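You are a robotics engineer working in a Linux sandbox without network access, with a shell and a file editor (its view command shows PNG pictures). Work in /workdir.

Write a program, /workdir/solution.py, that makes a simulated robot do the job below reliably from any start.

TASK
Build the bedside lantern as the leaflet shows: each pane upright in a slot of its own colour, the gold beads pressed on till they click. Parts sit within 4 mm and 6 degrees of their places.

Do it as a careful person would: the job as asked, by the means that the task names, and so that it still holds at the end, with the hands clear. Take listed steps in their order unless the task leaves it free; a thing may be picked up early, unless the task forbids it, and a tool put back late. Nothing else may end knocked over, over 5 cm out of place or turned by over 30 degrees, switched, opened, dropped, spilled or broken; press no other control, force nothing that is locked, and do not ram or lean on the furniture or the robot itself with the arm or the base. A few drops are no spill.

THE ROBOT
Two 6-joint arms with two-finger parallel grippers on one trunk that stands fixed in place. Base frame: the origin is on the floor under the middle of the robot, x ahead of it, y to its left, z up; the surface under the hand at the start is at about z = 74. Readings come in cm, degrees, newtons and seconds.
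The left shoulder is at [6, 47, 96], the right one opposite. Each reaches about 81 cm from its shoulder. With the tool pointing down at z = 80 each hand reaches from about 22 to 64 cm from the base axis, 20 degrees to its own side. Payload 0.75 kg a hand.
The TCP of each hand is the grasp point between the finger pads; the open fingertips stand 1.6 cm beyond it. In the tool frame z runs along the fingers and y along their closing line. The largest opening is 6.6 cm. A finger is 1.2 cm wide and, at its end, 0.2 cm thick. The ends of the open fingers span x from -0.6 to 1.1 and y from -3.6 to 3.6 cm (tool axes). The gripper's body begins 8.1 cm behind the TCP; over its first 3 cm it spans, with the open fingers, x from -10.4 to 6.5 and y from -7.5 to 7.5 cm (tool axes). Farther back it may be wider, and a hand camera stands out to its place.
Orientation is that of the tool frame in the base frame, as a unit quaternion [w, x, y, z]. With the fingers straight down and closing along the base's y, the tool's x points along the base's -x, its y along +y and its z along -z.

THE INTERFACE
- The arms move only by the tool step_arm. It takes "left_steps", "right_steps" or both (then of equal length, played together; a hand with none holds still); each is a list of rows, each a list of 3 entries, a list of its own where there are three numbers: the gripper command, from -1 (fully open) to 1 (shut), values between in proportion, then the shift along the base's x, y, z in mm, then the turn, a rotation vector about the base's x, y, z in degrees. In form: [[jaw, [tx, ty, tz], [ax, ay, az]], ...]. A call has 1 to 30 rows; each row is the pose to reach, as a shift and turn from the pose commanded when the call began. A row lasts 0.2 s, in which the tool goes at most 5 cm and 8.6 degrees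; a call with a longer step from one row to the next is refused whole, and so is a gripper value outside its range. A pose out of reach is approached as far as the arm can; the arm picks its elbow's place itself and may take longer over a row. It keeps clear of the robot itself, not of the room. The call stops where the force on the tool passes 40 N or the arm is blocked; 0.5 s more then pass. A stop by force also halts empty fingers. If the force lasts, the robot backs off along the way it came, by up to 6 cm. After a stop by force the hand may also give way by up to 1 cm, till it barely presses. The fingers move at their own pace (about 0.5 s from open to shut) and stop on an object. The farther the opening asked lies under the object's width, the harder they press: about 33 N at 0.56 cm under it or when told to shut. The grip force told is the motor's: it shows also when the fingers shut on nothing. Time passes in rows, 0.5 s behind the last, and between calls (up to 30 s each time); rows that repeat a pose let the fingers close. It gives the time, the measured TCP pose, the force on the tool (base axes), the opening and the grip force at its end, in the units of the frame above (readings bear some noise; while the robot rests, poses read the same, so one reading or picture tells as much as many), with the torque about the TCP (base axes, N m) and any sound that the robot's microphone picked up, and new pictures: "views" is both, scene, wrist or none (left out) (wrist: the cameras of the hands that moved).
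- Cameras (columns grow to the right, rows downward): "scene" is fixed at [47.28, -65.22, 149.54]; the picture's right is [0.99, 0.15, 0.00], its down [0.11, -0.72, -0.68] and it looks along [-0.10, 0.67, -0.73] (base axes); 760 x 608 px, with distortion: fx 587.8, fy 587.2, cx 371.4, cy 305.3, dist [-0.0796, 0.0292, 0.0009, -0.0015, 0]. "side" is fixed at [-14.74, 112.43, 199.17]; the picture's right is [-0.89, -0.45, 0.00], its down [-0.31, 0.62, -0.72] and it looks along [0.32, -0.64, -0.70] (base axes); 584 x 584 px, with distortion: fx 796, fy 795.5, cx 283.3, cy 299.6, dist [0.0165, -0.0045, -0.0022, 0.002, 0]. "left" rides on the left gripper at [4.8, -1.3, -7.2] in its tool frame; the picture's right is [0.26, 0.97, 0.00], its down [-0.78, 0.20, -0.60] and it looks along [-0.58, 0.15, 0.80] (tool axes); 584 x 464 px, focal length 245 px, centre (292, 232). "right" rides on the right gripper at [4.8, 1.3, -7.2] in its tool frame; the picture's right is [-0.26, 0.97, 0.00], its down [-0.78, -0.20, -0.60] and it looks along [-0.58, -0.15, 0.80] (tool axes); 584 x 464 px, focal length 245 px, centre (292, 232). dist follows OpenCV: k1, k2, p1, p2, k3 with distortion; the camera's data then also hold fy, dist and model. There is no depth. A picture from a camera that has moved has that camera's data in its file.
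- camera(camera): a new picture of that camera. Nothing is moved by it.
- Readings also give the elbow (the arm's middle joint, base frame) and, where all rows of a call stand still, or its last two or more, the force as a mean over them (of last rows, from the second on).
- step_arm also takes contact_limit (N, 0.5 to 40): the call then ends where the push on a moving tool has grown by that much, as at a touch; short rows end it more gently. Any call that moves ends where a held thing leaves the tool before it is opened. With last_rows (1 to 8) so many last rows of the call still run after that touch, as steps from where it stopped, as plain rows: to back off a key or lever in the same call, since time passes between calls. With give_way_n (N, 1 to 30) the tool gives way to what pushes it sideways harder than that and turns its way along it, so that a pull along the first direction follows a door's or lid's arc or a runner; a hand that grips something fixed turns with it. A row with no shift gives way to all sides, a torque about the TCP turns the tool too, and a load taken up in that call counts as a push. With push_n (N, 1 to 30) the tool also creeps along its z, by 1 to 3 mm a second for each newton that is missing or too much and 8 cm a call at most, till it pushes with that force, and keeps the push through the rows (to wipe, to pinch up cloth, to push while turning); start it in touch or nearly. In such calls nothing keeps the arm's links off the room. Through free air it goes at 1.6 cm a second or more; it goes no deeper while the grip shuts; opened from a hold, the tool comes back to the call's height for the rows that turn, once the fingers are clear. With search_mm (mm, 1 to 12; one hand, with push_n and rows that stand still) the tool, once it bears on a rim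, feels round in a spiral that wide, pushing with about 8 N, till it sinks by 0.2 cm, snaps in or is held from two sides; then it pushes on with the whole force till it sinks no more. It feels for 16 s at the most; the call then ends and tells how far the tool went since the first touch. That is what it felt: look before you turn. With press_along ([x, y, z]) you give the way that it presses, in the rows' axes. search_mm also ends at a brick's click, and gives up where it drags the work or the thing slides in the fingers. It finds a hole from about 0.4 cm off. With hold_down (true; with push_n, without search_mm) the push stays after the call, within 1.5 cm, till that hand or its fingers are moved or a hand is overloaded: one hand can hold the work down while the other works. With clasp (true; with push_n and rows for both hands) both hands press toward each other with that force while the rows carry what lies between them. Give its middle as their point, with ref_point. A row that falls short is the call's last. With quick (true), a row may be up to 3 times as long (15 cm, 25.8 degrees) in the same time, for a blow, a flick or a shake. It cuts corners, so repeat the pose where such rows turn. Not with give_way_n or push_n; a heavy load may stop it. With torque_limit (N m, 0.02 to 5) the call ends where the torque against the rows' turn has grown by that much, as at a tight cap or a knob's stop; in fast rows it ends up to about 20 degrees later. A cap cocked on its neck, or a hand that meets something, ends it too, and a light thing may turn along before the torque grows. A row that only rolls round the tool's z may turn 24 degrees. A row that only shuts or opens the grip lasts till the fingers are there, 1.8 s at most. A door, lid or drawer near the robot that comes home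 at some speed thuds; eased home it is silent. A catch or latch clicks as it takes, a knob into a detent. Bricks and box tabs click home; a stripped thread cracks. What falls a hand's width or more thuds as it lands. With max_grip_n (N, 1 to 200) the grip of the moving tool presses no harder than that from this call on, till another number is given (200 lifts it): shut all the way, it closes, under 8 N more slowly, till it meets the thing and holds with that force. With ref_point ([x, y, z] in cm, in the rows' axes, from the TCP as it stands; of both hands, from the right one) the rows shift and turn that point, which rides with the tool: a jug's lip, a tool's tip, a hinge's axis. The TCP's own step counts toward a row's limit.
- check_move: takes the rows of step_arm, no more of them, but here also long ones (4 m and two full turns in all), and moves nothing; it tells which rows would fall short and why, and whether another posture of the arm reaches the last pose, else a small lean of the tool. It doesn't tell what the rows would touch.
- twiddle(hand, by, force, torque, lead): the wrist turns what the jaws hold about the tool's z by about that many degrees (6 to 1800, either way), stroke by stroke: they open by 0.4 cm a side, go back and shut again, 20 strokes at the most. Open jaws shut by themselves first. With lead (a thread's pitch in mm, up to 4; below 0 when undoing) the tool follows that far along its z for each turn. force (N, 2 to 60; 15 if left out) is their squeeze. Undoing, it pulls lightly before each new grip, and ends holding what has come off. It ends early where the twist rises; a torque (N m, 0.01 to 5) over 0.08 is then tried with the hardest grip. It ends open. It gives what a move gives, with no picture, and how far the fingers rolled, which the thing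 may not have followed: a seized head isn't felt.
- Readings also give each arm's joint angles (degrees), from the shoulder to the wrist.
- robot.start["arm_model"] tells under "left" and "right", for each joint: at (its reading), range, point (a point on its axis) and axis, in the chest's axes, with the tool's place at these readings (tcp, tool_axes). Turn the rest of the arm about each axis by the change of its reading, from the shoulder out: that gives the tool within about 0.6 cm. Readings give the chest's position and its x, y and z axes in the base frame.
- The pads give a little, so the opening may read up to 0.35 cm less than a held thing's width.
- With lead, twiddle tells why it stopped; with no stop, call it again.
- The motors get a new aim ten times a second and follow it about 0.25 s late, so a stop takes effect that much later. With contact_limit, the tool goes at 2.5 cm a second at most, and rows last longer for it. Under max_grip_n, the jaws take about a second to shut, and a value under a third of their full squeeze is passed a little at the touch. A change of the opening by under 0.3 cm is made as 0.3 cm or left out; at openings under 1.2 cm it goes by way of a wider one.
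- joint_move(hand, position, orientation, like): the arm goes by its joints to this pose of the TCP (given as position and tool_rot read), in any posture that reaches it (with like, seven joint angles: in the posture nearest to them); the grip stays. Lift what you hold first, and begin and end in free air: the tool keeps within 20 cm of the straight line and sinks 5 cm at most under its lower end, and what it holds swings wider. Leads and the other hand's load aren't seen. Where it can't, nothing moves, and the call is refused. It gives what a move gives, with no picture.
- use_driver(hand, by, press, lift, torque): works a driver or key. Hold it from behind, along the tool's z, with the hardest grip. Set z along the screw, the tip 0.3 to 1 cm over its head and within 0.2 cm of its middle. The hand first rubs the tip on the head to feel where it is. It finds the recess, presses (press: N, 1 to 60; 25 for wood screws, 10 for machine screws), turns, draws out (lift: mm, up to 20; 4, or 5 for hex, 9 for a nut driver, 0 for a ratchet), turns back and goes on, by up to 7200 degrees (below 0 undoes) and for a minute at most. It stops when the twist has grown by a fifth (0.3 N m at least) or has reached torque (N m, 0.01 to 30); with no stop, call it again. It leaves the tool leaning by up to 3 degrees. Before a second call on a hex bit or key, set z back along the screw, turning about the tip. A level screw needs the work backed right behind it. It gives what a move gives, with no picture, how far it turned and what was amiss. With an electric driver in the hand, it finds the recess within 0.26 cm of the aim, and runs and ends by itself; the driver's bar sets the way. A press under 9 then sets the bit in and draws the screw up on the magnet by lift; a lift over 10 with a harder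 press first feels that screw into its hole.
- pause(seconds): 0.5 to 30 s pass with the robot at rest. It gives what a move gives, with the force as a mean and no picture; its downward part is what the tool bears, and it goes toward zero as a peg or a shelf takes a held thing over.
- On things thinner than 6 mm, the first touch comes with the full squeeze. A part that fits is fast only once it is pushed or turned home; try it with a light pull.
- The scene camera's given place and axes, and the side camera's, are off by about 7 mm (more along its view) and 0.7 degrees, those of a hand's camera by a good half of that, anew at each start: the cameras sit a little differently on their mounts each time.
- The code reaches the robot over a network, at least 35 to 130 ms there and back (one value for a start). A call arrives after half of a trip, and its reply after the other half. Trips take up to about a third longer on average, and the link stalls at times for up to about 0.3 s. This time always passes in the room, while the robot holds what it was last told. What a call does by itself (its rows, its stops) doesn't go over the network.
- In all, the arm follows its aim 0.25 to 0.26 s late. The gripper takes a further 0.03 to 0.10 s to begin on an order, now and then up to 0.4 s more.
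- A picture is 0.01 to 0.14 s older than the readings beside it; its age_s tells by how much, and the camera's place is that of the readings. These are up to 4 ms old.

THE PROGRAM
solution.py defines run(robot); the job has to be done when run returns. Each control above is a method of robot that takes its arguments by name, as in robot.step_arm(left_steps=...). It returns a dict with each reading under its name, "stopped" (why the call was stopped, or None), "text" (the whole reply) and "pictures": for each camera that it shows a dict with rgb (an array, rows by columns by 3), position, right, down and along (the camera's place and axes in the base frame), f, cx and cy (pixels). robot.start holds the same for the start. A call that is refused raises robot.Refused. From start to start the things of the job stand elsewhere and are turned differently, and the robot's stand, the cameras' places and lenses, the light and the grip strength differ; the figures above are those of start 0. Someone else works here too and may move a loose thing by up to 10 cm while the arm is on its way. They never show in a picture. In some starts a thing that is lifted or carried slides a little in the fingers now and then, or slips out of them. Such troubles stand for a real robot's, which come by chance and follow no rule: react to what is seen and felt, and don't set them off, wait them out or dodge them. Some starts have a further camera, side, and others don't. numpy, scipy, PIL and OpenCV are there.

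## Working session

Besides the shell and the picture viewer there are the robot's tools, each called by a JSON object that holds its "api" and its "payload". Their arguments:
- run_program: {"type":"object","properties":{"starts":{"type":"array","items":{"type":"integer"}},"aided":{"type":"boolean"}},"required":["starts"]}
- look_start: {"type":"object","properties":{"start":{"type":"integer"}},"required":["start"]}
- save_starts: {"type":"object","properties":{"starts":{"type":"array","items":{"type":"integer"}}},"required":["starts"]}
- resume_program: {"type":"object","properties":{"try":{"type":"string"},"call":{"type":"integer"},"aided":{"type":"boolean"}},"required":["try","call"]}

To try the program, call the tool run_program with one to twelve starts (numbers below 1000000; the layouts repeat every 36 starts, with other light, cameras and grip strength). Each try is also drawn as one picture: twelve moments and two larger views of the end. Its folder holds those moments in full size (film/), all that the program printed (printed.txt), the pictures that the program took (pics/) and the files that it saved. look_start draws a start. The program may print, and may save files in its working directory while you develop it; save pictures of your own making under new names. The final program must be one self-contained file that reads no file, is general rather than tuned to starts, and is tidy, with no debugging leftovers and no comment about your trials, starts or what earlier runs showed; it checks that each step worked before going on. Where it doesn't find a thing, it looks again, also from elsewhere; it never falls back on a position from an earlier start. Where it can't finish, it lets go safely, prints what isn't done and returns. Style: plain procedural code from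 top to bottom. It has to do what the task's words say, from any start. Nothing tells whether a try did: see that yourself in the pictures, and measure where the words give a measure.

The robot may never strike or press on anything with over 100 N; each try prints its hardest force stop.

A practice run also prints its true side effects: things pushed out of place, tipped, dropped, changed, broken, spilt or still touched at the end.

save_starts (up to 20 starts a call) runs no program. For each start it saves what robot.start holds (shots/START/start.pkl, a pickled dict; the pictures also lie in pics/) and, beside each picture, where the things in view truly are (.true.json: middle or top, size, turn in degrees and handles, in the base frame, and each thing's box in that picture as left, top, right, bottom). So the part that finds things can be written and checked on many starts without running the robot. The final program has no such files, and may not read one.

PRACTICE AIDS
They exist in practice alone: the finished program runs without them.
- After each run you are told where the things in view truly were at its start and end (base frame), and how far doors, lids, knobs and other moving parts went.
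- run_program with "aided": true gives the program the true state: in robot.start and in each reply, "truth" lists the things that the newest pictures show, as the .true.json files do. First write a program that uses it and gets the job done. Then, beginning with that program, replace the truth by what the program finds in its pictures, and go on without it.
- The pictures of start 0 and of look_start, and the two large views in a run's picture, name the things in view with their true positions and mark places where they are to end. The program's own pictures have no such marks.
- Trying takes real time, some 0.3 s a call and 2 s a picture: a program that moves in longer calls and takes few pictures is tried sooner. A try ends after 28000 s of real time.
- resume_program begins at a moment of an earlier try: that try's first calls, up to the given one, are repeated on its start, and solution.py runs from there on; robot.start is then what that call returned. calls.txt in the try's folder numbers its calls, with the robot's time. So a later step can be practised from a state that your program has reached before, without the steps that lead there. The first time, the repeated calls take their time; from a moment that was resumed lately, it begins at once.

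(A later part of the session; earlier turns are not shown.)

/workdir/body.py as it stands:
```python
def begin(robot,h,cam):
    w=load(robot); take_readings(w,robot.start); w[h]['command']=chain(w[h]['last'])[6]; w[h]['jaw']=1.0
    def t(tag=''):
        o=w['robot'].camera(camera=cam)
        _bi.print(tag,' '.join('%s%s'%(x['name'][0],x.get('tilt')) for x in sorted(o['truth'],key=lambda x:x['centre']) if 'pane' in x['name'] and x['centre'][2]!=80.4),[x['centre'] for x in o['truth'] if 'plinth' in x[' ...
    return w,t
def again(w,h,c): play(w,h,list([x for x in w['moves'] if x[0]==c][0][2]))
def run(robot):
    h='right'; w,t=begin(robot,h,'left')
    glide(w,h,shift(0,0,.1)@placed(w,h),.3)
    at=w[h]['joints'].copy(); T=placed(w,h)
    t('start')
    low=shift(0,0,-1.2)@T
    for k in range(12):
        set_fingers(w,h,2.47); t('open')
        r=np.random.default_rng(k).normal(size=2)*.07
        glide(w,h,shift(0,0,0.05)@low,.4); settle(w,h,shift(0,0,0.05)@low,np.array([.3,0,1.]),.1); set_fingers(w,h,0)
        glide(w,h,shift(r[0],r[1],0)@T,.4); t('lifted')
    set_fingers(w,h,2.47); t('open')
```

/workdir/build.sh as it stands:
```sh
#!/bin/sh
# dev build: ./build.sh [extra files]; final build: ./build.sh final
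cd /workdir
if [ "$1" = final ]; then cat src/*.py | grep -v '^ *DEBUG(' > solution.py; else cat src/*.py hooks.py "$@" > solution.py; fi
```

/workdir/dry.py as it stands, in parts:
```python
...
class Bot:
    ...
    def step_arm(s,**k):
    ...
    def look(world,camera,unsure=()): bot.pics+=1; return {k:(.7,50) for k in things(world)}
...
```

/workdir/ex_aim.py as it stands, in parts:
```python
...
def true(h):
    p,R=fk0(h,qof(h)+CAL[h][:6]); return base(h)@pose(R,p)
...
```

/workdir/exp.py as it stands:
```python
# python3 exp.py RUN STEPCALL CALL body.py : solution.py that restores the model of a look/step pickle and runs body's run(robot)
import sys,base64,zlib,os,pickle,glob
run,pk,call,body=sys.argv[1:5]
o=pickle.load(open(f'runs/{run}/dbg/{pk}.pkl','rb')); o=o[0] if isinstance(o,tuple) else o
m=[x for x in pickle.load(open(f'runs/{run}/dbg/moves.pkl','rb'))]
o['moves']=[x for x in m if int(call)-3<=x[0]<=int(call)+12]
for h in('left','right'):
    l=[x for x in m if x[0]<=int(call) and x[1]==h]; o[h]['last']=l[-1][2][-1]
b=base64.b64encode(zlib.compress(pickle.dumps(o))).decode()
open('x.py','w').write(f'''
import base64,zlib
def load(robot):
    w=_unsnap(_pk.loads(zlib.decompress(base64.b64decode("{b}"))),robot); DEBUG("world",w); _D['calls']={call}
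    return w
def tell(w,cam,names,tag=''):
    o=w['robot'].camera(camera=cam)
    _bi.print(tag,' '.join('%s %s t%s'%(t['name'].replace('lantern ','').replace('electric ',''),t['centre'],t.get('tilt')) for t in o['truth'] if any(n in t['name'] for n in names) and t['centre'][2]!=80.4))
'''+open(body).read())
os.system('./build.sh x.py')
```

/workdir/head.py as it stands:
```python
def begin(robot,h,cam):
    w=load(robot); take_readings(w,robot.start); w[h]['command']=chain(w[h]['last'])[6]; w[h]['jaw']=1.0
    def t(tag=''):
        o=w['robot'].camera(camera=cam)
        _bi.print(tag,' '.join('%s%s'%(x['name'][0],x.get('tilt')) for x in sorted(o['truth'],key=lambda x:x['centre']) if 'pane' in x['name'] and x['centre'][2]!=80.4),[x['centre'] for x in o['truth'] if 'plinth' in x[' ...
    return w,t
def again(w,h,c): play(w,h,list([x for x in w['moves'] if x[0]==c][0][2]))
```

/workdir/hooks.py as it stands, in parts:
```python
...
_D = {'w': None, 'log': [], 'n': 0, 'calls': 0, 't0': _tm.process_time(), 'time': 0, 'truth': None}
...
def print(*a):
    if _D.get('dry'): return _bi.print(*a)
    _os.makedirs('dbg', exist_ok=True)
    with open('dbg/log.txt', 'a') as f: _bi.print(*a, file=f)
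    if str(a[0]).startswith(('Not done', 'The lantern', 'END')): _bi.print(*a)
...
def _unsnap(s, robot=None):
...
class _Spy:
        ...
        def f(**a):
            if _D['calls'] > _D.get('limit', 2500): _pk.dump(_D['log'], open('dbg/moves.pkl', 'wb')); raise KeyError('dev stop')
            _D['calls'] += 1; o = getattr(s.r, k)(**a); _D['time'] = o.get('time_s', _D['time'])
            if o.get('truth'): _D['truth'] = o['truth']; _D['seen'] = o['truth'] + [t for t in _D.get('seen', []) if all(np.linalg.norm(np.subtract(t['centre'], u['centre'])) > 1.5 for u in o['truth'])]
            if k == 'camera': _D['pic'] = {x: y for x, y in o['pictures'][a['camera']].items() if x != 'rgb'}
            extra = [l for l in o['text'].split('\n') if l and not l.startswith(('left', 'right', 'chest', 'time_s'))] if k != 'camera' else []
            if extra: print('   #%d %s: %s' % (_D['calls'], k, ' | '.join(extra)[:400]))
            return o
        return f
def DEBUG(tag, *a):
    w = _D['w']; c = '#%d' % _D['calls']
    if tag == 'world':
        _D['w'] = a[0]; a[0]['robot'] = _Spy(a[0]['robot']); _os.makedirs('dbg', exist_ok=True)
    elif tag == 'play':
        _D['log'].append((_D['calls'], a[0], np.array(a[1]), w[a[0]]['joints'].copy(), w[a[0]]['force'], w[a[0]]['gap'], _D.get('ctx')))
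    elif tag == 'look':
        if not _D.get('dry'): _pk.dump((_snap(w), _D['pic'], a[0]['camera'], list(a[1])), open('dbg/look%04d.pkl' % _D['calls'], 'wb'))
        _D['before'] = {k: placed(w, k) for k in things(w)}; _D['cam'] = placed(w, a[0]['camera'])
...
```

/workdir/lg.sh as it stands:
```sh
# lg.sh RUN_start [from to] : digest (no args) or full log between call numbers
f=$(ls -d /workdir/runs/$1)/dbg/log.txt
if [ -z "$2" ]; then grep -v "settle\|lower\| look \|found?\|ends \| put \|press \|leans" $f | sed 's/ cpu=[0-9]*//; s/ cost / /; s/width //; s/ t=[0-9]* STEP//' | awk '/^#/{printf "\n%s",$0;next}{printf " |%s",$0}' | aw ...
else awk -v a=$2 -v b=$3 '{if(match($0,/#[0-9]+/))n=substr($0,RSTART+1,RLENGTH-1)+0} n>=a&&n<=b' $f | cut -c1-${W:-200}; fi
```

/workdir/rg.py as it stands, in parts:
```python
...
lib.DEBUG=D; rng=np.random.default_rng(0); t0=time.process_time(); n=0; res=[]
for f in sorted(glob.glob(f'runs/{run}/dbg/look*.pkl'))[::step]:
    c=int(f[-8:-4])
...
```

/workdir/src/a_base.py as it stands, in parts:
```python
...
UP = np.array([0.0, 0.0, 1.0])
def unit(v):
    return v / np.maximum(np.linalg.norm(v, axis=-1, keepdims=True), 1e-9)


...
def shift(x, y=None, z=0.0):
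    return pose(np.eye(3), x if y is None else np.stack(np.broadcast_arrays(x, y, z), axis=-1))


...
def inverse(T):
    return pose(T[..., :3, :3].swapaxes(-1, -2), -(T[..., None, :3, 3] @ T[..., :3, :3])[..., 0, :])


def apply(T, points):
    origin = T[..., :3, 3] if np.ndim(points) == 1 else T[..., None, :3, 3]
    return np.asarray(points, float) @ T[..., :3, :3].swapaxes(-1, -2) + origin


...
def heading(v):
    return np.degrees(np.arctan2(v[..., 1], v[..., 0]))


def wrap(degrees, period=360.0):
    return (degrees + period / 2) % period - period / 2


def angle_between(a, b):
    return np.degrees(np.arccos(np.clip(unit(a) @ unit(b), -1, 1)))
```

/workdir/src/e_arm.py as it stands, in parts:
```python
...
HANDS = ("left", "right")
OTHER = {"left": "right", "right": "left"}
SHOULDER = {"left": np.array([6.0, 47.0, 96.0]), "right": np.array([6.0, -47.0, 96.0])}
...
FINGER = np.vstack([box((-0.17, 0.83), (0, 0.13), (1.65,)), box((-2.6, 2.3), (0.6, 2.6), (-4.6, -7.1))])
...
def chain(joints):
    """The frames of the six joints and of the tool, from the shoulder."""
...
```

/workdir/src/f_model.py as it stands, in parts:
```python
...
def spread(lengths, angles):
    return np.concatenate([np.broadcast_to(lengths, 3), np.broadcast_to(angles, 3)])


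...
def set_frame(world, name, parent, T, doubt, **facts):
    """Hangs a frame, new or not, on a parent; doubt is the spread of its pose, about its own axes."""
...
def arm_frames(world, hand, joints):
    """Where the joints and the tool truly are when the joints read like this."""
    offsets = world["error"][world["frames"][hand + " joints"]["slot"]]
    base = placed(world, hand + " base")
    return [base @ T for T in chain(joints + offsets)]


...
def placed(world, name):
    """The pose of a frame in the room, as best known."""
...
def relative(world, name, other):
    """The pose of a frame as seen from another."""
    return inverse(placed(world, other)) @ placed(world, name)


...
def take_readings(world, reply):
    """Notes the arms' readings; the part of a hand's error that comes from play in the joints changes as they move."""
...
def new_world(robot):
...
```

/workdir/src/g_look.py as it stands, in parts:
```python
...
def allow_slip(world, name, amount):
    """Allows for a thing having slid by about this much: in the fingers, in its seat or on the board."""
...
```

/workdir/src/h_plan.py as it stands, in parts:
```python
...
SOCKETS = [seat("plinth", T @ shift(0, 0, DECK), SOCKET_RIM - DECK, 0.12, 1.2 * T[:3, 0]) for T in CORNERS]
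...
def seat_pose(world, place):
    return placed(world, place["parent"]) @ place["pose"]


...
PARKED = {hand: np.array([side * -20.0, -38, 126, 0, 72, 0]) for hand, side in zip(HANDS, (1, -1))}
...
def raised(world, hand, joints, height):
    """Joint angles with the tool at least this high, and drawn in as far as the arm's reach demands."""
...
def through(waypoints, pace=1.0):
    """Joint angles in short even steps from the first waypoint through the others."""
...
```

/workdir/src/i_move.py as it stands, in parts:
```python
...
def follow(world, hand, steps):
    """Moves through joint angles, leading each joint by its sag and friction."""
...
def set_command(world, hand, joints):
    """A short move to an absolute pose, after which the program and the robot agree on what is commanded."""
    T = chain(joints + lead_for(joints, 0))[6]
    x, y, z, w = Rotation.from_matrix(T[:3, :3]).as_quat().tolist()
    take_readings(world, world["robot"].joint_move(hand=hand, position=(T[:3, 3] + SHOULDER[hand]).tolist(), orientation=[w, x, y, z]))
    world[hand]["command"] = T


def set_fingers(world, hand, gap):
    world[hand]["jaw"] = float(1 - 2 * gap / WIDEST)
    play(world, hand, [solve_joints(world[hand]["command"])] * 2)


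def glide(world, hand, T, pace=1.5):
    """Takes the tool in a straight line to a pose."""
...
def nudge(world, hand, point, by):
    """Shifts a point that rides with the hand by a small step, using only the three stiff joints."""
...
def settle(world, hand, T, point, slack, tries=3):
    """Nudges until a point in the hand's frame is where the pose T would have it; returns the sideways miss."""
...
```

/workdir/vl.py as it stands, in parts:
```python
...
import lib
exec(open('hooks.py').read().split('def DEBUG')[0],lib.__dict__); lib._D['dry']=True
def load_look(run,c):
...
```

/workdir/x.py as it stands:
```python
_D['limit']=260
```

{"api": "resume_program", "payload": {"try": "021_start41", "call": 502, "aided": true}}

```text
start 41: the program ran to its end; ended at 850 s after 77 calls; force stops 0; side effects: none; picture: runs/025_start41/film.png
truly, at the start (base frame, cm): lantern plinth middle [51.5, 3.0, 76.5], turned -90.0 degrees; electric candle middle [62.3, -12.6, 78.0], turned 69.0 degrees; lantern post middle [38.5, -12.0, 81.7], turned -90.0 degrees; lantern post middle [38.5, -16.4, 81.7], turned -90.0 degrees; lantern post middle [38.5, -20.8, 81.7], turned -90.0 degrees; lantern post middle [38.5, -25.2, 81.7], turned -90.0 degrees; lantern post middle [38.5, -29.6, 81.7], turned -90.0 degrees; lantern post middle [38.5, -34.0, 81.7], turned -90.0 degrees; green pane middle [41.8, 39.0, 80.4], turned -90.0 degrees; blue pane middle [41.8, 30.0, 80.4], turned -90.0 degrees; orange pane middle [41.8, 21.0, 80.4], turned -90.0 degrees; green pane middle [56.8, 30.0, 80.4], turned -90.0 degrees; blue pane middle [56.8, 21.0, 80.4], turned -90.0 degrees; orange pane middle [56.8, 39.0, 80.4], turned -90.0 degrees; lantern roof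 middle [55.1, -31.3, 77.4], turned 161.0 degrees; gold bead middle [35.1, -13.0, 75.4], turned 47.0 degrees
truly, at the end (base frame, cm): lantern plinth middle [51.2, 2.8, 76.5], turned -89.0 degrees; electric candle middle [51.2, 2.8, 80.0], turned 76.0 degrees; lantern post middle [58.0, -1.0, 83.7], turned 12.0 degrees; lantern post middle [51.1, 10.6, 83.7], turned -33.0 degrees; lantern post middle [44.4, 6.6, 83.7], turned -11.0 degrees; lantern post middle [57.9, 6.8, 83.7], turned -77.0 degrees; lantern post middle [51.3, -5.0, 83.7], turned 37.0 degrees; lantern post middle [44.3, -1.3, 83.7], turned 12.0 degrees; green pane middle [48.0, 8.2, 82.4], turned 31.0 degrees; blue pane middle [42.5, 3.9, 83.1], turned -93.0 degrees; orange pane middle [54.3, 8.3, 82.4], turned -29.0 degrees; green pane middle [54.7, -3.0, 82.4], turned -149.0 degrees; blue pane middle [58.5, 2.9, 82.4], turned -89.0 degrees; orange pane middle [48.0, -3.1, 82.4], turned 151.0 degrees; lantern roof middle [55.1, -31.3, 77.4], turned 161.0 degrees; gold bead middle [35.1, -13.0, 75.4], turned 47.0 degrees
start b0 o0 g0 g0 o0 b0 [[51.5, 3.0, 76.5]] [1.9 1.2 0. ] 0.55 [44.64 -1.44 91.79]
open b0 o0 g0 g0 o0 b0 [[51.5, 3.0, 76.5]] [ 1.1  2.  -0.2] 2.45 [44.61 -1.42 91.79]
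lifted b0 o0 g0 g0 o0 b0 [[51.5, 3.0, 76.5]] [ 1.3  0.9 -4.4] 0.55 [44.66 -1.5  91.55]
open b0 o0 g0 g0 o0 b0 [[51.5, 3.0, 76.5]] [ 0.4  0.  -3. ] 2.45 [44.66 -1.49 91.62]
lifted b0 o0 g0 g0 o0 b0 [[51.5, 3.0, 76.5]] [ 0.   0.5 -3.9] 0.55 [44.65 -1.38 91.59]
open b0 o0 g0 g0 o0 b0 [[51.5, 3.0, 76.5]] [ 3.   2.6 -3. ] 2.45 [44.65 -1.38 91.77]
lifted b0 o0 g0 g0 o0 b0 [[51.5, 3.0, 76.5]] [ 1.2  0.5 -3.5] 0.55 [44.67 -1.49 91.61]
open b0 o0 g0 g0 o0 b0 [[51.5, 3.0, 76.5]] [ 0.1  0.3 -3.9] 2.45 [44.61 -1.4  91.66]
lifted b0 o0 g0 g0 o0 b0 [[51.5, 3.0, 76.5]] [ 1.5  0.2 -4. ] 0.55 [44.63 -1.58 91.58]
open b5 g5 o5 o5 g5 b0 [[51.6, 3.0, 76.5]] [ 0.4  1.1 -2.9] 2.45 [44.74 -1.66 91.62]
lifted b5 g5 o5 o5 g5 b0 [[51.6, 3.0, 76.5]] [ 0.6  0.8 -4. ] 0.58 [44.69 -1.52 91.54]
open b5 g5 o5 o5 g5 b0 [[51.6, 3.0, 76.5]] [ 2.1  2.6 -2.2] 2.47 [44.55 -1.37 91.74]
lifted b5 g5 o5 o5 g5 b0 [[51.6, 3.0, 76.5]] [ 2.9  2.8 -3.2] 0.58 [44.77 -1.51 91.72]
open b5 o5 g0 o5 g5 b0 [[51.5, 3.0, 76.5]] [ 0.2  0.2 -3.8] 2.47 [44.6  -1.5  91.67]
lifted b5 o5 g0 o5 g5 b0 [[51.5, 3.0, 76.5]] [ 0.7  0.4 -4.5] 0.58 [44.78 -1.41 91.36]
open b5 g5 o5 g5 o4 b5 [[51.3, 2.8, 76.5]] [ 1.   1.3 -3.4] 2.47 [44.72 -1.24 91.69]
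lifted b5 g5 o5 g5 o4 b5 [[51.3, 2.8, 76.5]] [ 0.7 -0.6 -3.1] 0.58 [44.71 -1.43 91.69]
open b5 g5 o5 g5 o4 b5 [[51.3, 2.8, 76.5]] [ 2.7  4.5 -1.3] 2.47 [44.64 -1.33 91.84]
lifted b5 g5 o5 g5 o4 b5 [[51.3, 2.8, 76.5]] [ 3.7  4.1 -2.7] 0.58 [44.64 -1.45 91.79]
open b20 g4 o5 o5 g2 b5 [[51.3, 2.8, 76.5]] [ 0.5 -0.1 -3.1] 2.47 [44.52 -1.53 91.75]
lifted b19 g5 o5 o5 g2 b5 [[51.3, 2.8, 76.5]] [ 1.   0.2 -4.2] 0.58 [44.65 -1.44 91.6 ]
open b20 g5 o5 o5 g2 b5 [[51.3, 2.8, 76.5]] [ 1.   2.3 -3.6] 2.47 [44.59 -1.42 91.7 ]
lifted b20 g5 o5 o5 g2 b5 [[51.3, 2.8, 76.5]] [ 0.7  1.3 -4. ] 0.58 [44.67 -1.51 91.5 ]
open b20 g5 o5 o5 g2 b5 [[51.3, 2.8, 76.5]] [ 1.7  0.9 -2.3] 2.47 [44.72 -1.46 91.72]
lifted b20 g5 o5 o5 g2 b5 [[51.3, 2.8, 76.5]] [ 0.3  0.2 -4.1] 0.58 [44.67 -1.38 91.6 ]
open b25 o1 g5 o5 g0 b5 [[51.2, 2.8, 76.5]] [ 2.   0.9 -3.8] 2.47 [44.62 -1.35 91.73]
```

```bash
cd /workdir && export OMP_NUM_THREADS=1 OPENBLAS_NUM_THREADS=1
cat >> head.py <<'E'
def state(w,cam):
    fits=look(w,cam); tr=_D['truth']; c=placed(w,'plinth')[:3,3]
    near=lambda n:sorted([x for x in tr if n in x['name'] and np.linalg.norm((x['centre']-c)[:2])<10],key=lambda x:(heading(x['centre']-c)+15)%360)
    return {n:{int((heading(x['centre']-c)+15)%360//30)*(n in('post','pane')):x for x in near(n)} for n in('post','pane','candle','plinth')}
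def kick(a,b,skip):
    key=[k for k in a['plinth'][0] if 'turn' in k or 'yaw' in k][0]
    y=[abs(wrap(a[n][k][key]-b[n][k][key])) for n in('post','candle') for k in a[n] if k in b[n] and (n,k)!=('post',skip)]
    t=sum(abs(a['pane'][k]['tilt']-b['pane'][k]['tilt'])>2 for k in a['pane'] if k in b['pane'])
    return '%d/%d'%(sum(y),t)
def hold(w,h,rows,**k):
    r=w['robot'].step_arm(**{h+'_steps':[[j,[0,0,0],[0,0,0]] for j in rows]},**k); take_readings(w,r); w[h]['jaw']=rows[-1]
E
cat head.py - > body.py <<'E'
def run(robot):
    h='right'; w,t=begin(robot,h,'left'); name=w[h]['holds']; place=w[h]['place']=SOCKETS[3]; grip=w[h]['grip']
    rel=relative(w,h,name); rng=np.random.default_rng(0); tn=w[h]['turn']
    at=lambda z,r=(0,0):shift(r[0],r[1],z)@seat_pose(w,place)@tn@rel
    skip=int((heading(seat_pose(w,place)[:3,3]-placed(w,'plinth')[:3,3])+15)%360//30)
    a=state(w,'left'); res={}
    for k in range(72):
        style=['floor','0.2','soft0.2','softfloor','0.6','full0.2'][k%6]
        z=-.1 if 'floor' in style else float(style[-3:])
        glide(w,h,at(.5),.4); glide(w,h,at(z,rng.normal(size=2)*.05),.4)
        if 'soft' in style: hold(w,h,[1.]*4,max_grip_n=3)
        set_fingers(w,h,6.6 if 'full' in style else 2.47); w[h]['holds']=None
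        if 'soft' in style: hold(w,h,[w[h]['jaw']],max_grip_n=200)
        set_frame(w,name,'plinth',place['pose']@tn,spread(.03,.3)); allow_slip(w,'plinth',.1)
        b=state(w,'left'); res.setdefault(style,[]).append(kick(a,b,skip)); a=b
        glide(w,h,at(0),.4); settle(w,h,at(0),np.array([.3,0,1.]),.1); set_fingers(w,h,0)
        if not .3<w[h]['gap']<.9: _bi.print('gap',w[h]['gap']); break
        set_frame(w,name,h,inverse(rel),spread(.1,1.)); w[h]['holds']=name
    for s in res: _bi.print(s,*res[s])
E
python exp.py 021_start41 look0500 502 body.py; python -c "
import json,glob
print(json.load(open(glob.glob('/workdir/shots/0/pics/*scene.true.json')[0])))" | cut -c1-400
```

```text
{'time_s': 0.0, 'things': [{'name': 'lantern plinth', 'centre': [51.5, 3.0, 76.5], 'size': [19.6, 17.0, 3.8], 'yaw': -90.0, 'tilt': 0, 'foot_top_z': [74.6, 78.4], 'box': [401, 262, 506, 357]}, {'name': 'electric candle', 'centre': [55.8, -11.8, 78.0], 'size': [3.8, 3.8, 6.8], 'yaw': 30.0, 'tilt': 0, 'foot_top_z': [74.6, 81.4], 'box': [464, 359, 494, 399]}, {'name': 'lantern post', 'centre': [38.5,
```

{"api": "resume_program", "payload": {"try": "021_start41", "call": 502, "aided": true}}

```text
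start 41: the program ran to its end; ended at 1181 s after 350 calls; force stops 0; side effects: ln post5 on the floor; picture: runs/026_start41/film.png
truly, at the start (base frame, cm): lantern plinth middle [51.5, 3.0, 76.5], turned -90.0 degrees; electric candle middle [62.3, -12.6, 78.0], turned 69.0 degrees; lantern post middle [38.5, -12.0, 81.7], turned -90.0 degrees; lantern post middle [38.5, -16.4, 81.7], turned -90.0 degrees; lantern post middle [38.5, -20.8, 81.7], turned -90.0 degrees; lantern post middle [38.5, -25.2, 81.7], turned -90.0 degrees; lantern post middle [38.5, -29.6, 81.7], turned -90.0 degrees; lantern post middle [38.5, -34.0, 81.7], turned -90.0 degrees; green pane middle [41.8, 39.0, 80.4], turned -90.0 degrees; blue pane middle [41.8, 30.0, 80.4], turned -90.0 degrees; orange pane middle [41.8, 21.0, 80.4], turned -90.0 degrees; green pane middle [56.8, 30.0, 80.4], turned -90.0 degrees; blue pane middle [56.8, 21.0, 80.4], turned -90.0 degrees; orange pane middle [56.8, 39.0, 80.4], turned -90.0 degrees; lantern roof middle [55.1, -31.3, 77.4], turned 161.0 degrees; gold bead middle [35.1, -13.0, 75.4], turned 47.0 degrees
truly, at the end (base frame, cm): lantern plinth middle [51.3, 2.7, 76.5], turned -88.0 degrees; electric candle middle [53.1, 2.1, 79.3], turned 86.0 degrees; lantern post middle [50.1, -0.4, 77.8], turned -109.0 degrees; lantern post middle [51.1, 10.5, 83.7], turned -76.0 degrees; lantern post middle [44.4, 6.4, 83.7], turned -10.0 degrees; lantern post middle [61.6, 17.3, 75.4], turned 167.0 degrees; lantern post middle [51.5, -5.1, 83.7], turned -16.0 degrees; green pane middle [48.0, 8.0, 82.4], turned 32.0 degrees; blue pane middle [37.5, 2.0, 75.9], turned -88.0 degrees; orange pane middle [51.2, 4.8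, 79.1], turned -89.0 degrees; green pane middle [63.4, 5.1, 76.6], turned 71.0 degrees; blue pane middle [56.0, 14.8, 75.8], turned -132.0 degrees; orange pane middle [48.2, -3.3, 82.4], turned 151.0 degrees; lantern roof middle [55.1, -31.3, 77.4], turned 161.0 degrees; gold bead middle [35.1, -13.1, 75.4], turned 48.0 degrees; gold bead middle [31.9, 37.0, 75.4], turned 17.0 degrees
gap 0.0
floor 0/0 0/0 0/0 0/0 0/0 0/0 1/0 1/0
0.2 29/3 0/0 0/0 0/0 8/1 0/0 0/0 0/0
soft0.2 3/1 0/0 27/2 0/0 3/1 1/0 0/0 0/0
softfloor 0/0 0/0 0/0 0/0 0/2 0/0 52/0 0/0
0.6 4/0 0/0 0/0 0/0 20/1 0/0 4/1 11/0
full0.2 0/0 0/0 0/0 0/0 1/0 16/0 0/0
```

```bash
cd /workdir && export OMP_NUM_THREADS=1 OPENBLAS_NUM_THREADS=1; for r in 021_start38 020_start71 021_start52; do grep -a "plan post\|STEP post\|STEP roof" runs/$r/dbg/log.txt | awk '/STEP/{printf "%s ",$1} /plan/{printf "%s%s>%s | ",substr($6,1,1),$10,$12}'; echo; done; W=120 sh lg.sh 021_start41 317 349 | grep -v settle | tail -14
```

```text
#329 r68>socket5 | #360 l52>socket0 | #394 r52>socket2 | #427 r45>socket4 | #459 r15>stand0 | #489 l45>socket1 | #535 #549 r45>socket3 | #578 
#443 r-60>socket1 | #474 #489 r60>socket0 | #518 r45>socket2 | #553 r45>socket5 | #581 r30>socket3 | #610 r30>socket4 | #637 
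#370 l60>socket5 | #401 r45>socket4 | #449 r-60>socket2 | #481 #497 l60>socket1 | #536 r45>socket3 | 
  #332 look left  n9 mean 0.64 post 1 0.54/153 d[ 0.11 -0.17 -0.01] sd 0.18
  #336 look left  n6 mean 0.73 post 1 0.68/153 d[-0.17 -0.02  0.03] sd 0.20
  #337 look right n12 mean 0.63 post 1 0.79/121 d[-0.02  0.04  0.01] sd 0.04
  #340 look left  n9 mean 0.58 post 1 0.61/127 d[ 0.05 -0.05 -0.03] sd 0.07 LOW pane 0 0.37/89
  #341 look right n12 mean 0.61 post 1 0.58/52 d[-0.03  0.01  0.01] sd 0.04
   #342 lower 1.63 miss [-0.02  0.02 -0.06] F [ 0.7 -0.9  4. ]
   #343 lower 1.05 miss [-0.03  0.02 -0.08] F [ 0.3 -0.9  2.5]
   #344 lower 0.48 miss [-0.03 -0.01 -0.09] F [0.6 0.3 2.1]
   #345 lower -0.10 miss [-0.01 -0.04  0.09] F [-0.5  0.2  4. ]
  #348 look left  n5 mean 0.70
  #349 look right n12 mean 0.61
 put post 1 [ 0.01 -0.01  0.01 -0.05 -0.09  0.  ] plinth [-0.07  0.    0.01 -0.01  0.07 -0.15]
#349 t=555 cpu=33 STEP post socket0
   leans t= 555   0.1/? -0.1/?  0.2/?  0.1/?  0.2/?  0.4/?
```

```bash
cd /workdir && export OMP_NUM_THREADS=1 OPENBLAS_NUM_THREADS=1; cat >> head.py <<'E'
def cycles(robot,h,k0,styles,n):
    cam=OTHER[h]
    w,t=begin(robot,h,cam); name=w[h]['holds']; place=w[h]['place']=SOCKETS[k0]; grip=w[h]['grip']
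    rel=relative(w,h,name); rng=np.random.default_rng(0); tn=w[h]['turn']
    at=lambda z,r=(0,0):shift(r[0],r[1],z)@seat_pose(w,place)@tn@rel
    skip=int((heading(seat_pose(w,place)[:3,3]-placed(w,'plinth')[:3,3])+15)%360//30)
    a=state(w,cam); res={}
    for k in range(n):
        style=styles[k%len(styles)]
        z=float(style.split(':')[1])
        glide(w,h,at(max(z,.4)),.4); glide(w,h,at(z,rng.normal(size=2)*.05),.4)
        if 'soft' in style: hold(w,h,[1.]*4,max_grip_n=3)
        if 'step' in style: set_fingers(w,h,1.2); hold(w,h,[w[h]['jaw']]*3)
        set_fingers(w,h,6.6 if 'full' in style else 2.47); w[h]['holds']=None
        if 'soft' in style: hold(w,h,[w[h]['jaw']],max_grip_n=200)
        set_frame(w,name,'plinth',place['pose']@tn,spread(.03,.3)); allow_slip(w,'plinth',.1)
        b=state(w,cam); res.setdefault(style,[]).append(kick(a,b,skip)); a=b
        glide(w,h,at(0),.4); settle(w,h,at(0),np.array([.3,0,1.]),.1); set_fingers(w,h,0)
        if not .3<w[h]['gap']<.9: _bi.print('gap',w[h]['gap']); break
        set_frame(w,name,h,inverse(rel),spread(.1,1.)); w[h]['holds']=name
    for s in res: _bi.print(s,*[x.replace('0/0','.') if x=='0/0' else x for x in res[s]])
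E
cat head.py - > body.py <<'E'
def run(robot): cycles(robot,'left',1,[':-0.1',':0.2',':0.8'],60)
E
python exp.py 021_start41 look0341 343 body.py
```

```text
(no output)
```

{"api": "resume_program", "payload": {"try": "021_start41", "call": 343, "aided": true}}

```text
start 41: the program ran to its end; ended at 889 s after 290 calls; force stops 0; side effects: none; picture: runs/027_start41/film.png
truly, at the start (base frame, cm): lantern plinth middle [51.5, 3.0, 76.5], turned -90.0 degrees; electric candle middle [62.3, -12.6, 78.0], turned 69.0 degrees; lantern post middle [38.5, -12.0, 81.7], turned -90.0 degrees; lantern post middle [38.5, -16.4, 81.7], turned -90.0 degrees; lantern post middle [38.5, -20.8, 81.7], turned -90.0 degrees; lantern post middle [38.5, -25.2, 81.7], turned -90.0 degrees; lantern post middle [38.5, -29.6, 81.7], turned -90.0 degrees; lantern post middle [38.5, -34.0, 81.7], turned -90.0 degrees; green pane middle [41.8, 39.0, 80.4], turned -90.0 degrees; blue pane middle [41.8, 30.0, 80.4], turned -90.0 degrees; orange pane middle [41.8, 21.0, 80.4], turned -90.0 degrees; green pane middle [56.8, 30.0, 80.4], turned -90.0 degrees; blue pane middle [56.8, 21.0, 80.4], turned -90.0 degrees; orange pane middle [56.8, 39.0, 80.4], turned -90.0 degrees; lantern roof middle [55.1, -31.3, 77.4], turned 161.0 degrees; gold bead middle [35.1, -13.0, 75.4], turned 47.0 degrees
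truly, at the end (base frame, cm): lantern plinth middle [48.8, 6.2, 76.5], turned -70.0 degrees; electric candle middle [45.6, 2.4, 80.1], turned 94.0 degrees; lantern post middle [56.5, 4.9, 83.7], turned 7.0 degrees; lantern post middle [46.1, 13.6, 83.7], turned 9.0 degrees; lantern post middle [38.5, -20.9, 81.7], turned -90.0 degrees; lantern post middle [38.5, -25.3, 81.7], turned -90.0 degrees; lantern post middle [38.5, -29.7, 81.7], turned -90.0 degrees; lantern post middle [38.5, -34.1, 81.7], turned -90.0 degrees; green pane middle [34.0, 9.8, 76.5], turned -170.0 degrees; blue pane middle [42.0, 3.7, 82.4], turned -70.0 degrees; orange pane middle [64.0, 8.2, 74.8], turned -151.0 degrees; green pane middle [53.6, 2.2, 82.4], turned -130.0 degrees; blue pane middle [50.7, 15.8, 77.1], turned 167.0 degrees; orange pane middle [47.6, -0.9, 82.4], turned 170.0 degrees; lantern roof middle [55.1, -31.3, 77.4], turned 161.0 degrees; gold bead middle [35.1, -13.1, 75.4], turned 47.0 degrees
gap 0.0
:-0.1 . . . . . . . 3/1 12/3 . . . . 6/2
:0.2 . . . . . . . . . . . . 3/1 36/2
:0.8 . . 5/4 2/0 . 24/0 . 2/1 . 2/0 . . 9/1
```

```bash
cd /workdir && export OMP_NUM_THREADS=1 OPENBLAS_NUM_THREADS=1; python - <<'E'
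s=open('head.py').read()
s=s.replace("""        if 'step' in style: set_fingers(w,h,1.2); hold(w,h,[w[h]['jaw']]*3)
""","""        T0=w[h]['read'].copy(); g=''
        if 'step' in style:
            set_fingers(w,h,1.25); g=' g%.1f'%w[h]['gap']
""").replace("res.setdefault(style,[]).append(kick(a,b,skip)); a=b\n        glide(w,h,at(0),.4); settle","res.setdefault(style,[]).append(kick(a,b,skip)+('(%.2f)'%(inverse(T0)@w[h]['read'])[1,3]).replace('0.','.')); a=b\n        glide(w,h,at(0),.4); settle")
s=s.replace("[x.replace('0/0','.') if x=='0/0' else x for x in res[s]]","[x[3:] if x.startswith('0/0') else x for x in res[s]]")
open('head.py','w').write(s)
E
cat head.py - > body.py <<'E'
def run(robot): cycles(robot,'left',1,['step:-0.1','step:0.2','step:0.8'],60)
E
python exp.py 021_start41 look0341 343 body.py
```

```text
(no output)
```

{"api": "resume_program", "payload": {"try": "021_start41", "call": 343, "aided": true}}

```text
start 41: the program ran to its end; ended at 1059 s after 453 calls; force stops 0; side effects: ln post1 is still touched; picture: runs/028_start41/film.png
truly, at the start (base frame, cm): lantern plinth middle [51.5, 3.0, 76.5], turned -90.0 degrees; electric candle middle [62.3, -12.6, 78.0], turned 69.0 degrees; lantern post middle [38.5, -12.0, 81.7], turned -90.0 degrees; lantern post middle [38.5, -16.4, 81.7], turned -90.0 degrees; lantern post middle [38.5, -20.8, 81.7], turned -90.0 degrees; lantern post middle [38.5, -25.2, 81.7], turned -90.0 degrees; lantern post middle [38.5, -29.6, 81.7], turned -90.0 degrees; lantern post middle [38.5, -34.0, 81.7], turned -90.0 degrees; green pane middle [41.8, 39.0, 80.4], turned -90.0 degrees; blue pane middle [41.8, 30.0, 80.4], turned -90.0 degrees; orange pane middle [41.8,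 21.0, 80.4], turned -90.0 degrees; green pane middle [56.8, 30.0, 80.4], turned -90.0 degrees; blue pane middle [56.8, 21.0, 80.4], turned -90.0 degrees; orange pane middle [56.8, 39.0, 80.4], turned -90.0 degrees; lantern roof middle [55.1, -31.3, 77.4], turned 161.0 degrees; gold bead middle [35.1, -13.0, 75.4], turned 47.0 degrees
truly, at the end (base frame, cm): lantern plinth middle [51.5, 3.5, 76.5], turned -88.0 degrees; electric candle middle [51.5, 3.5, 80.0], turned 73.0 degrees; lantern post middle [66.1, 2.2, 75.4], turned -32.0 degrees; lantern post middle [51.2, 11.2, 83.7], turned -53.0 degrees; lantern post middle [38.5, -20.8, 81.7], turned -90.0 degrees; lantern post middle [38.5, -25.2, 81.7], turned -90.0 degrees; lantern post middle [38.5, -29.6, 81.7], turned -90.0 degrees; lantern post middle [38.5, -34.0, 81.7], turned -90.0 degrees; green pane middle [47.9, 9.2, 82.4], turned 32.0 degrees; blue pane middle [52.0, 16.1, 74.8], turned 82.0 degrees; orange pane middle [71.8, 2.0, 79.2], turned 93.0 degrees; green pane middle [63.9, -3.2, 76.3], turned 129.0 degrees; blue pane middle [57.8, 3.6, 82.4], turned -88.0 degrees; orange pane middle [55.8, -13.9, 74.8], turned -27.0 degrees; lantern roof middle [55.1, -31.3, 77.4], turned 161.0 degrees; gold bead middle [35.1, -13.0, 75.4], turned 47.0 degrees
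step:-0.1 (-.06) (.10) (-.03) (.02) (.01) (.00) (.04) (.18) (.00) (-.07) (-.05) 0/1(.04) (-.00) (-.04) (-.04) (-.04) (-.17) (-.05) (-.01) (.02)
step:0.2 (.00) (-.00) (.02) (.00) (-.00) (.07) (.03) (-.06) (-.10) (-.09) (-.01) (-.10) (-.06) (-.06) (-.07) (.00) (-.05) 7/0(-.02) (.00) (-.01)
step:0.8 (.03) (-.18) 0/1(-.09) 0/3(.01) 3/1(-.02) (-.05) (.04) 0/3(.10) (.03) (-.06) 2/1(-.15) (.02) 2/0(-.07) (-.09) (.04) 2/0(-.15) (-.04) 1/1(-.07) (-.06) (.07)
```

```bash
cd /workdir && grep -a " look " runs/028_start41/dbg/log.txt | awk '{n++; k=gsub(/LOW/,"LOW"); printf "%d:%s/%d ", n-2,$4,k}'; echo; grep -a "heard\|moved\|not where" runs/028_start41/dbg/log.txt | head; grep -a "heard" runs/02[3-7]_start41/dbg/log.txt | head
```

```text
-1:n12/0 0:n12/0 1:n12/0 2:n12/0 3:n12/0 4:n12/0 5:n12/0 6:n12/0 7:n12/0 8:n12/0 9:n12/0 10:n12/0 11:n12/2 12:n12/1 13:n12/1 14:n11/2 15:n11/0 16:n11/0 17:n11/0 18:n11/0 19:n11/0 20:n11/0 21:n11/0 22:n11/0 23:n11/0 24:n11/0 25:n11/0 26:n11/0 27:n11/0 28:n11/0 29:n11/0 30:n11/0 31:n11/0 32:n11/1 33:n11/1 34:n11/1 35:n10/0 36:n10/1 37:n10/0 38:n10/2 39:n10/1 40:n10/1 41:n9/0 42:n10/0 43:n10/0 44:n10/0 45:n10/0 46:n10/0 47:n10/1 48:n10/1 49:n10/1 50:n10/0 51:n10/0 52:n10/3 53:n10/3 54:n10/3 55:n8/0 56:n8/0 57:n8/0 58:n8/0 59:n8/0 
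The orange pane is not where it was.
The orange pane is not where it was.
The green pane is not where it was.
The green pane is not where it was.
   #743 step_arm: heard: thud
   #745 step_arm: heard: thud
The post is not where it was.
The green pane is not where it was.
The blue pane is not where it was.
runs/026_start41/dbg/log.txt:   #848 step_arm: heard: thud
runs/026_start41/dbg/log.txt:   #850 step_arm: heard: thud, thud
runs/027_start41/dbg/log.txt:   #425 step_arm: heard: thud
```

```bash
cd /workdir && export OMP_NUM_THREADS=1 OPENBLAS_NUM_THREADS=1
cat > pr.py <<'E'
from lib import *
import lib,re
exec(open('hooks.py').read().split('def DEBUG')[0],lib.__dict__); lib._D['dry']=True
rows=[]
for d in sorted(glob.glob('runs/02[01]_*')):
    m=pickle.load(open(d+'/dbg/moves.pkl','rb')); M={x[0]:x for x in m}
    L=open(d+'/dbg/log.txt').read().split('\n'); looks=sorted(int(f[-8:-4]) for f in glob.glob(d+'/dbg/look*.pkl'))
    low=[]
    for l in L:
        g=re.match(r'   #(\d+) lower (\S+) miss \[(.*?)\]',l)
        if g: low.append((int(g[1]),float(g[2]),np.array(g[3].split(),float)))
    for i,(c,z,miss) in enumerate(low):
        if z!=-0.1 or abs(low[i-3][1]-1.63)>.01: continue
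        k=max(x for x in looks if x<c); w=lib._unsnap(pickle.load(open(f'{d}/dbg/look{k:04d}.pkl','rb'))[0]); h=M[c][1]; n=w[h]['holds']
        if not n or 'post' not in n or c+1 not in M: continue
        T=relative(w,h,n); tip=apply(T,FINGER[:4])[:,2].min()-11.77; tilt=angle_between(-T[:3,2],UP)
        a,b=chain(M[c][3])[6],chain(M[c+1][3])[6]; j=b[:3,3]-a[:3,3]
        rows.append((d[5:].replace('_start',':'),c,tilt,tip,j[2],j@a[:3,1],np.linalg.norm(low[i-3][2][:2]),np.linalg.norm(miss[:2]),miss[2]))
A=np.array([r[2:] for r in rows]); print(len(A),'tilt tip dz dy first last missz'); print(np.percentile(A,[0,5,25,50,75,95,100],axis=0).round(2))
for r in rows:
    if (r[0],r[1]//12) in [] or any(r[0].endswith(a) and 0<b-r[1]<7 for a,b in(('41',508),('38',535),('38',578),('52',568),('71',474),('52',449),('52',536))): print(r[0],r[1],np.round(r[2:],2))
E
python pr.py
```

```text
77 tilt tip dz dy first last missz
[[14.36  0.11 -0.51 -0.15  0.01  0.01  0.01]
 [15.03  0.15 -0.35 -0.1   0.03  0.03  0.07]
 [29.79  0.28 -0.22 -0.03  0.05  0.05  0.09]
 [44.55  0.35 -0.1  -0.    0.09  0.08  0.1 ]
 [46.18  0.41 -0.01  0.02  0.13  0.11  0.11]
 [59.88  0.53  0.01  0.07  0.2   0.14  0.13]
 [67.38  0.66  0.09  0.14  0.24  0.2   0.35]]
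020:71 470 [59.53  0.43 -0.13 -0.15  0.07  0.1   0.14]
021:38 531 [46.81  0.28 -0.05 -0.09  0.13  0.12  0.1 ]
021:38 574 [44.3   0.32 -0.04  0.1   0.04  0.11  0.11]
021:41 504 [30.1   0.28 -0.12 -0.06  0.2   0.04  0.09]
021:52 445 [46.18  0.6  -0.36 -0.02  0.14  0.14  0.11]
021:52 532 [60.52  0.57 -0.51 -0.08  0.23  0.04  0.07]
021:52 564 [42.43  0.52 -0.1   0.02  0.11  0.12  0.1 ]
```

```bash
cd /workdir && export OMP_NUM_THREADS=1 OPENBLAS_NUM_THREADS=1; cat >> head.py <<'E'
def cycles2(robot,h,k0,release,n,force=None,seed=0):
    cam=OTHER[h]
    w,t=begin(robot,h,cam); name=w[h]['holds']; place=w[h]['place']=SOCKETS[k0]
    rel=relative(w,h,name); rng=np.random.default_rng(seed); tn=w[h]['turn']
    at=lambda z,r=(0,0):shift(r[0],r[1],z)@seat_pose(w,place)@tn@rel
    skip=int((heading(seat_pose(w,place)[:3,3]-placed(w,'plinth')[:3,3])+15)%360//30)
    a=state(w,cam); res=[]; bad=0
    if force: hold(w,h,[1.]*4,max_grip_n=force)
    for k in range(n):
        glide(w,h,at(1.0,rng.normal(size=2)*.05),.4); release(w,h,at,rng)
        T0=w[h]['read'].copy(); g=w[h]['gap']; set_fingers(w,h,2.47); w[h]['holds']=None
        set_frame(w,name,'plinth',place['pose']@tn,spread(.03,.3)); allow_slip(w,'plinth',.05)
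        b=state(w,cam); x=kick(a,b,skip); out=len(a['pane'])-len(b['pane']); spin=abs(wrap(a['post'][skip]['yaw']-b['post'][skip]['yaw'])) if skip in b['post'] and skip in a['post'] else -1
        res.append('%d'%spin+('' if x in('0/0','1/0') and not out else '[%s/%d]'%(x,out))); bad+=res[-1][-1]==']'; a=b
        if bad>3: break
        glide(w,h,at(0),.4); settle(w,h,at(0),np.array([.3,0,1.]),.1); set_fingers(w,h,0)
        if force: hold(w,h,[1.]*3)
        if not .3<w[h]['gap']<.9: _bi.print('gap',w[h]['gap']); break
        set_frame(w,name,h,inverse(rel),spread(.1,1.)); w[h]['holds']=name
    _bi.print(len(res),'gap',g,':',*res)
E
cat head.py - > body.py <<'E'
def rel(w,h,at,rng):
    r=rng.normal(size=2)*.04
    glide(w,h,at(.45,r),.4); glide(w,h,at(-.1,r),.4)
def run(robot): cycles2(robot,'left',1,rel,70,2)
E
python exp.py 021_start41 look0341 343 body.py
```

```text
(no output)
```

{"api": "resume_program", "payload": {"try": "021_start41", "call": 343, "aided": true}}

```text
start 41: the program ran to its end; ended at 1364 s after 619 calls; force stops 0; side effects: ln post1 is still touched; picture: runs/029_start41/film.png
truly, at the start (base frame, cm): lantern plinth middle [51.5, 3.0, 76.5], turned -90.0 degrees; electric candle middle [62.3, -12.6, 78.0], turned 69.0 degrees; lantern post middle [38.5, -12.0, 81.7], turned -90.0 degrees; lantern post middle [38.5, -16.4, 81.7], turned -90.0 degrees; lantern post middle [38.5, -20.8, 81.7], turned -90.0 degrees; lantern post middle [38.5, -25.2, 81.7], turned -90.0 degrees; lantern post middle [38.5, -29.6, 81.7], turned -90.0 degrees; lantern post middle [38.5, -34.0, 81.7], turned -90.0 degrees; green pane middle [41.8, 39.0, 80.4], turned -90.0 degrees; blue pane middle [41.8, 30.0,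 80.4], turned -90.0 degrees; orange pane middle [41.8, 21.0, 80.4], turned -90.0 degrees; green pane middle [56.8, 30.0, 80.4], turned -90.0 degrees; blue pane middle [56.8, 21.0, 80.4], turned -90.0 degrees; orange pane middle [56.8, 39.0, 80.4], turned -90.0 degrees; lantern roof middle [55.1, -31.3, 77.4], turned 161.0 degrees; gold bead middle [35.1, -13.0, 75.4], turned 47.0 degrees
truly, at the end (base frame, cm): lantern plinth middle [51.6, 3.1, 76.5], turned -90.0 degrees; electric candle middle [51.6, 3.2, 80.0], turned 78.0 degrees; lantern post middle [58.3, -0.8, 83.7], turned 13.0 degrees; lantern post middle [51.6, 10.9, 83.8], turned -75.0 degrees; lantern post middle [38.5, -20.8, 81.7], turned -90.0 degrees; lantern post middle [38.5, -25.2, 81.7], turned -90.0 degrees; lantern post middle [38.5, -29.6, 81.7], turned -90.0 degrees; lantern post middle [38.5, -34.0, 81.7], turned -90.0 degrees; green pane middle [48.3, 9.0, 82.4], turned 30.0 degrees; blue pane middle [44.9, 3.1, 82.4], turned -90.0 degrees; orange pane middle [55.0, 9.0, 82.4], turned -30.0 degrees; green pane middle [55.0, -2.7, 82.4], turned -151.0 degrees; blue pane middle [57.9, 3.2, 82.4], turned -90.0 degrees; orange pane middle [48.2, -2.7, 82.4], turned 150.0 degrees; lantern roof middle [55.1, -31.3, 77.4], turned 161.0 degrees; gold bead middle [35.1, -13.0, 75.4], turned 47.0 degrees
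70 gap 0.64 : 2 1 0 2 1 1 1 0 1 0 0 2 0 1 0 1 0 1 0 0 7 1 6[2/1/0] 3 2 2 1 0 0 0 1 0 0 0 0 0 0 0 1 1 0 1 1 1 1 0 0 0 1 1 2 0 1 1 1 1 0 2 1 2 2 1 1 1 0 1 1 2 1 0
```

```bash
cd /workdir && export OMP_NUM_THREADS=1 OPENBLAS_NUM_THREADS=1; cat head.py - > body.py <<'E'
def rel(w,h,at,rng):
    r=rng.normal(size=2)*.04
    glide(w,h,at(.45,r),.4); glide(w,h,at(-.1,r),.4)
def run(robot): cycles2(robot,'left',1,rel,70,None)
E
python exp.py 021_start41 look0341 343 body.py
```

```text
(no output)
```

{"api": "resume_program", "payload": {"try": "021_start41", "call": 343, "aided": true}}

```text
start 41: the program ran to its end; ended at 1161 s after 537 calls; force stops 0; side effects: ln post1 is still touched; picture: runs/030_start41/film.png
truly, at the start (base frame, cm): lantern plinth middle [51.5, 3.0, 76.5], turned -90.0 degrees; electric candle middle [62.3, -12.6, 78.0], turned 69.0 degrees; lantern post middle [38.5, -12.0, 81.7], turned -90.0 degrees; lantern post middle [38.5, -16.4, 81.7], turned -90.0 degrees; lantern post middle [38.5, -20.8, 81.7], turned -90.0 degrees; lantern post middle [38.5, -25.2, 81.7], turned -90.0 degrees; lantern post middle [38.5, -29.6, 81.7], turned -90.0 degrees; lantern post middle [38.5, -34.0, 81.7], turned -90.0 degrees; green pane middle [41.8, 39.0, 80.4], turned -90.0 degrees; blue pane middle [41.8, 30.0, 80.4], turned -90.0 degrees; orange pane middle [41.8, 21.0, 80.4], turned -90.0 degrees; green pane middle [56.8, 30.0, 80.4], turned -90.0 degrees; blue pane middle [56.8, 21.0, 80.4], turned -90.0 degrees; orange pane middle [56.8, 39.0, 80.4], turned -90.0 degrees; lantern roof middle [55.1, -31.3, 77.4], turned 161.0 degrees; gold bead middle [35.1, -13.0, 75.4], turned 47.0 degrees
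truly, at the end (base frame, cm): lantern plinth middle [51.5, 3.0, 76.5], turned -90.0 degrees; electric candle middle [51.6, 3.0, 80.0], turned 78.0 degrees; lantern post middle [58.3, -0.9, 83.7], turned 8.0 degrees; lantern post middle [51.5, 10.8, 83.7], turned -52.0 degrees; lantern post middle [38.5, -20.8, 81.7], turned -90.0 degrees; lantern post middle [38.5, -25.2, 81.7], turned -90.0 degrees; lantern post middle [38.5, -29.6, 81.7], turned -90.0 degrees; lantern post middle [38.5, -34.0, 81.7], turned -90.0 degrees; green pane middle [48.2, 8.9, 82.4], turned 30.0 degrees; blue pane middle [44.8, 3.0, 82.4], turned -90.0 degrees; orange pane middle [55.0, 8.8, 82.4], turned -30.0 degrees; green pane middle [54.6, -2.5, 82.4], turned -150.0 degrees; blue pane middle [57.8, 3.0, 82.4], turned -90.0 degrees; orange pane middle [48.1, -2.8, 82.4], turned 150.0 degrees; lantern roof middle [55.1, -31.3, 77.4], turned 161.0 degrees; gold bead middle [35.1, -13.0, 75.4], turned 47.0 degrees
70 gap 0.58 : 1 1 0 1 1 0 1 0 0 1 0 0 0 0 0 1 0 0 1 1 0 0 1 0 0 0 1 0 1 0 0 1 1 0 0 0 1 0 0 0 0 1 0 0 0 0 1 0 1 0 0 0 0 1 0 1 1 3[3/1/0] 0[4/1/0] 1 0 0 0 0 0 0 0 1 0 1
```

```bash
cd /workdir && export OMP_NUM_THREADS=1 OPENBLAS_NUM_THREADS=1
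python - <<'E'
from lib import *
import re
Q=[]
for d in sorted(glob.glob('runs/02[01]_*')):
    M={x[0]:x for x in pickle.load(open(d+'/dbg/moves.pkl','rb'))}
    for l in open(d+'/dbg/log.txt'):
        g=re.match(r'   #(\d+) lower 1.63 ',l)
        if g:
            x=M[int(g[1])]; p=chain(x[3])[6][:3,3]+SHOULDER[x[1]]
            if .4<x[5]<.7 and p[2]>91.5 and abs(p[1]-3)<12: Q.append((x[1],x[3].round(1).tolist()))
r=np.random.default_rng(0); Q=[Q[i] for i in r.permutation(len(Q))[:24]]; Q.sort()
open('x.py','w').write('Q='+repr(Q)+'''
def run(robot):
    w=new_world(robot); DEBUG('world',w); rng=np.random.default_rng(0); res={}
    high={h:raised(w,h,w[h]['joints'],104) for h in HANDS}
    for h in HANDS: set_command(w,h,high[h])
    for h in HANDS: follow(w,h,through([w[h]['joints'],PARKED[h]]))
    last=None
    for h,q in Q:
        if last and last!=h: follow(w,last,through([w[last]['joints'],raised(w,last,w[last]['joints'],108),PARKED[last]]))
        last=h; q=np.array(q)
        follow(w,h,through([w[h]['joints'],raised(w,h,w[h]['joints'],104),raised(w,h,q,104),raised(w,h,q,97)])); set_command(w,h,raised(w,h,q,97))
        T=shift(0,0,1.5)@arm_frames(w,h,q)[6]; pt=apply(inverse(T),T[:3,3]-13*UP)
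        miss=lambda z:apply(shift(0,0,z)@T,pt)-apply(placed(w,h),pt)
        for style in ['glide','nudge','plain','two','glide2','short']*2:
            glide(w,h,shift(*rng.normal(size=2)*.2,1.3)@T); top=.3 if style=='short' else .5
            glide(w,h,shift(*rng.normal(size=2)*.05,top)@T); settle(w,h,shift(0,0,top)@T,pt,.12); m0=miss(top); n=1
            at=lambda:apply(placed(w,h),pt)
            if style=='glide': glide(w,h,shift(0,0,-.1)@T,.4)
            elif style in('nudge','short'): nudge(w,h,at(),miss(-.1))
            elif style=='plain': nudge(w,h,at(),miss(-.1)*(0,0,1))
            elif style=='two': nudge(w,h,at(),miss(.2)); nudge(w,h,at(),miss(-.1))
            elif style=='glide2': glide(w,h,shift(0,0,.2)@T,.4); glide(w,h,shift(0,0,-.1)@T,.4)
            d=unit((at()-SHOULDER[h])*(1,1,0)); m=miss(-.1)
            res.setdefault(style,[]).append([np.linalg.norm(m0[:2]),np.linalg.norm(m[:2]),m@d,np.cross(d,m)[2],m[2]])
    for s,a in res.items():
        a=np.array(a); _bi.print(s,len(a),'mean',a.mean(0),'sd',a.std(0),'p90,max',np.percentile(a[:,1],[90,100]))
    DEBUG('end')
''')
E
./build.sh x.py
```

```text
(no output)
```

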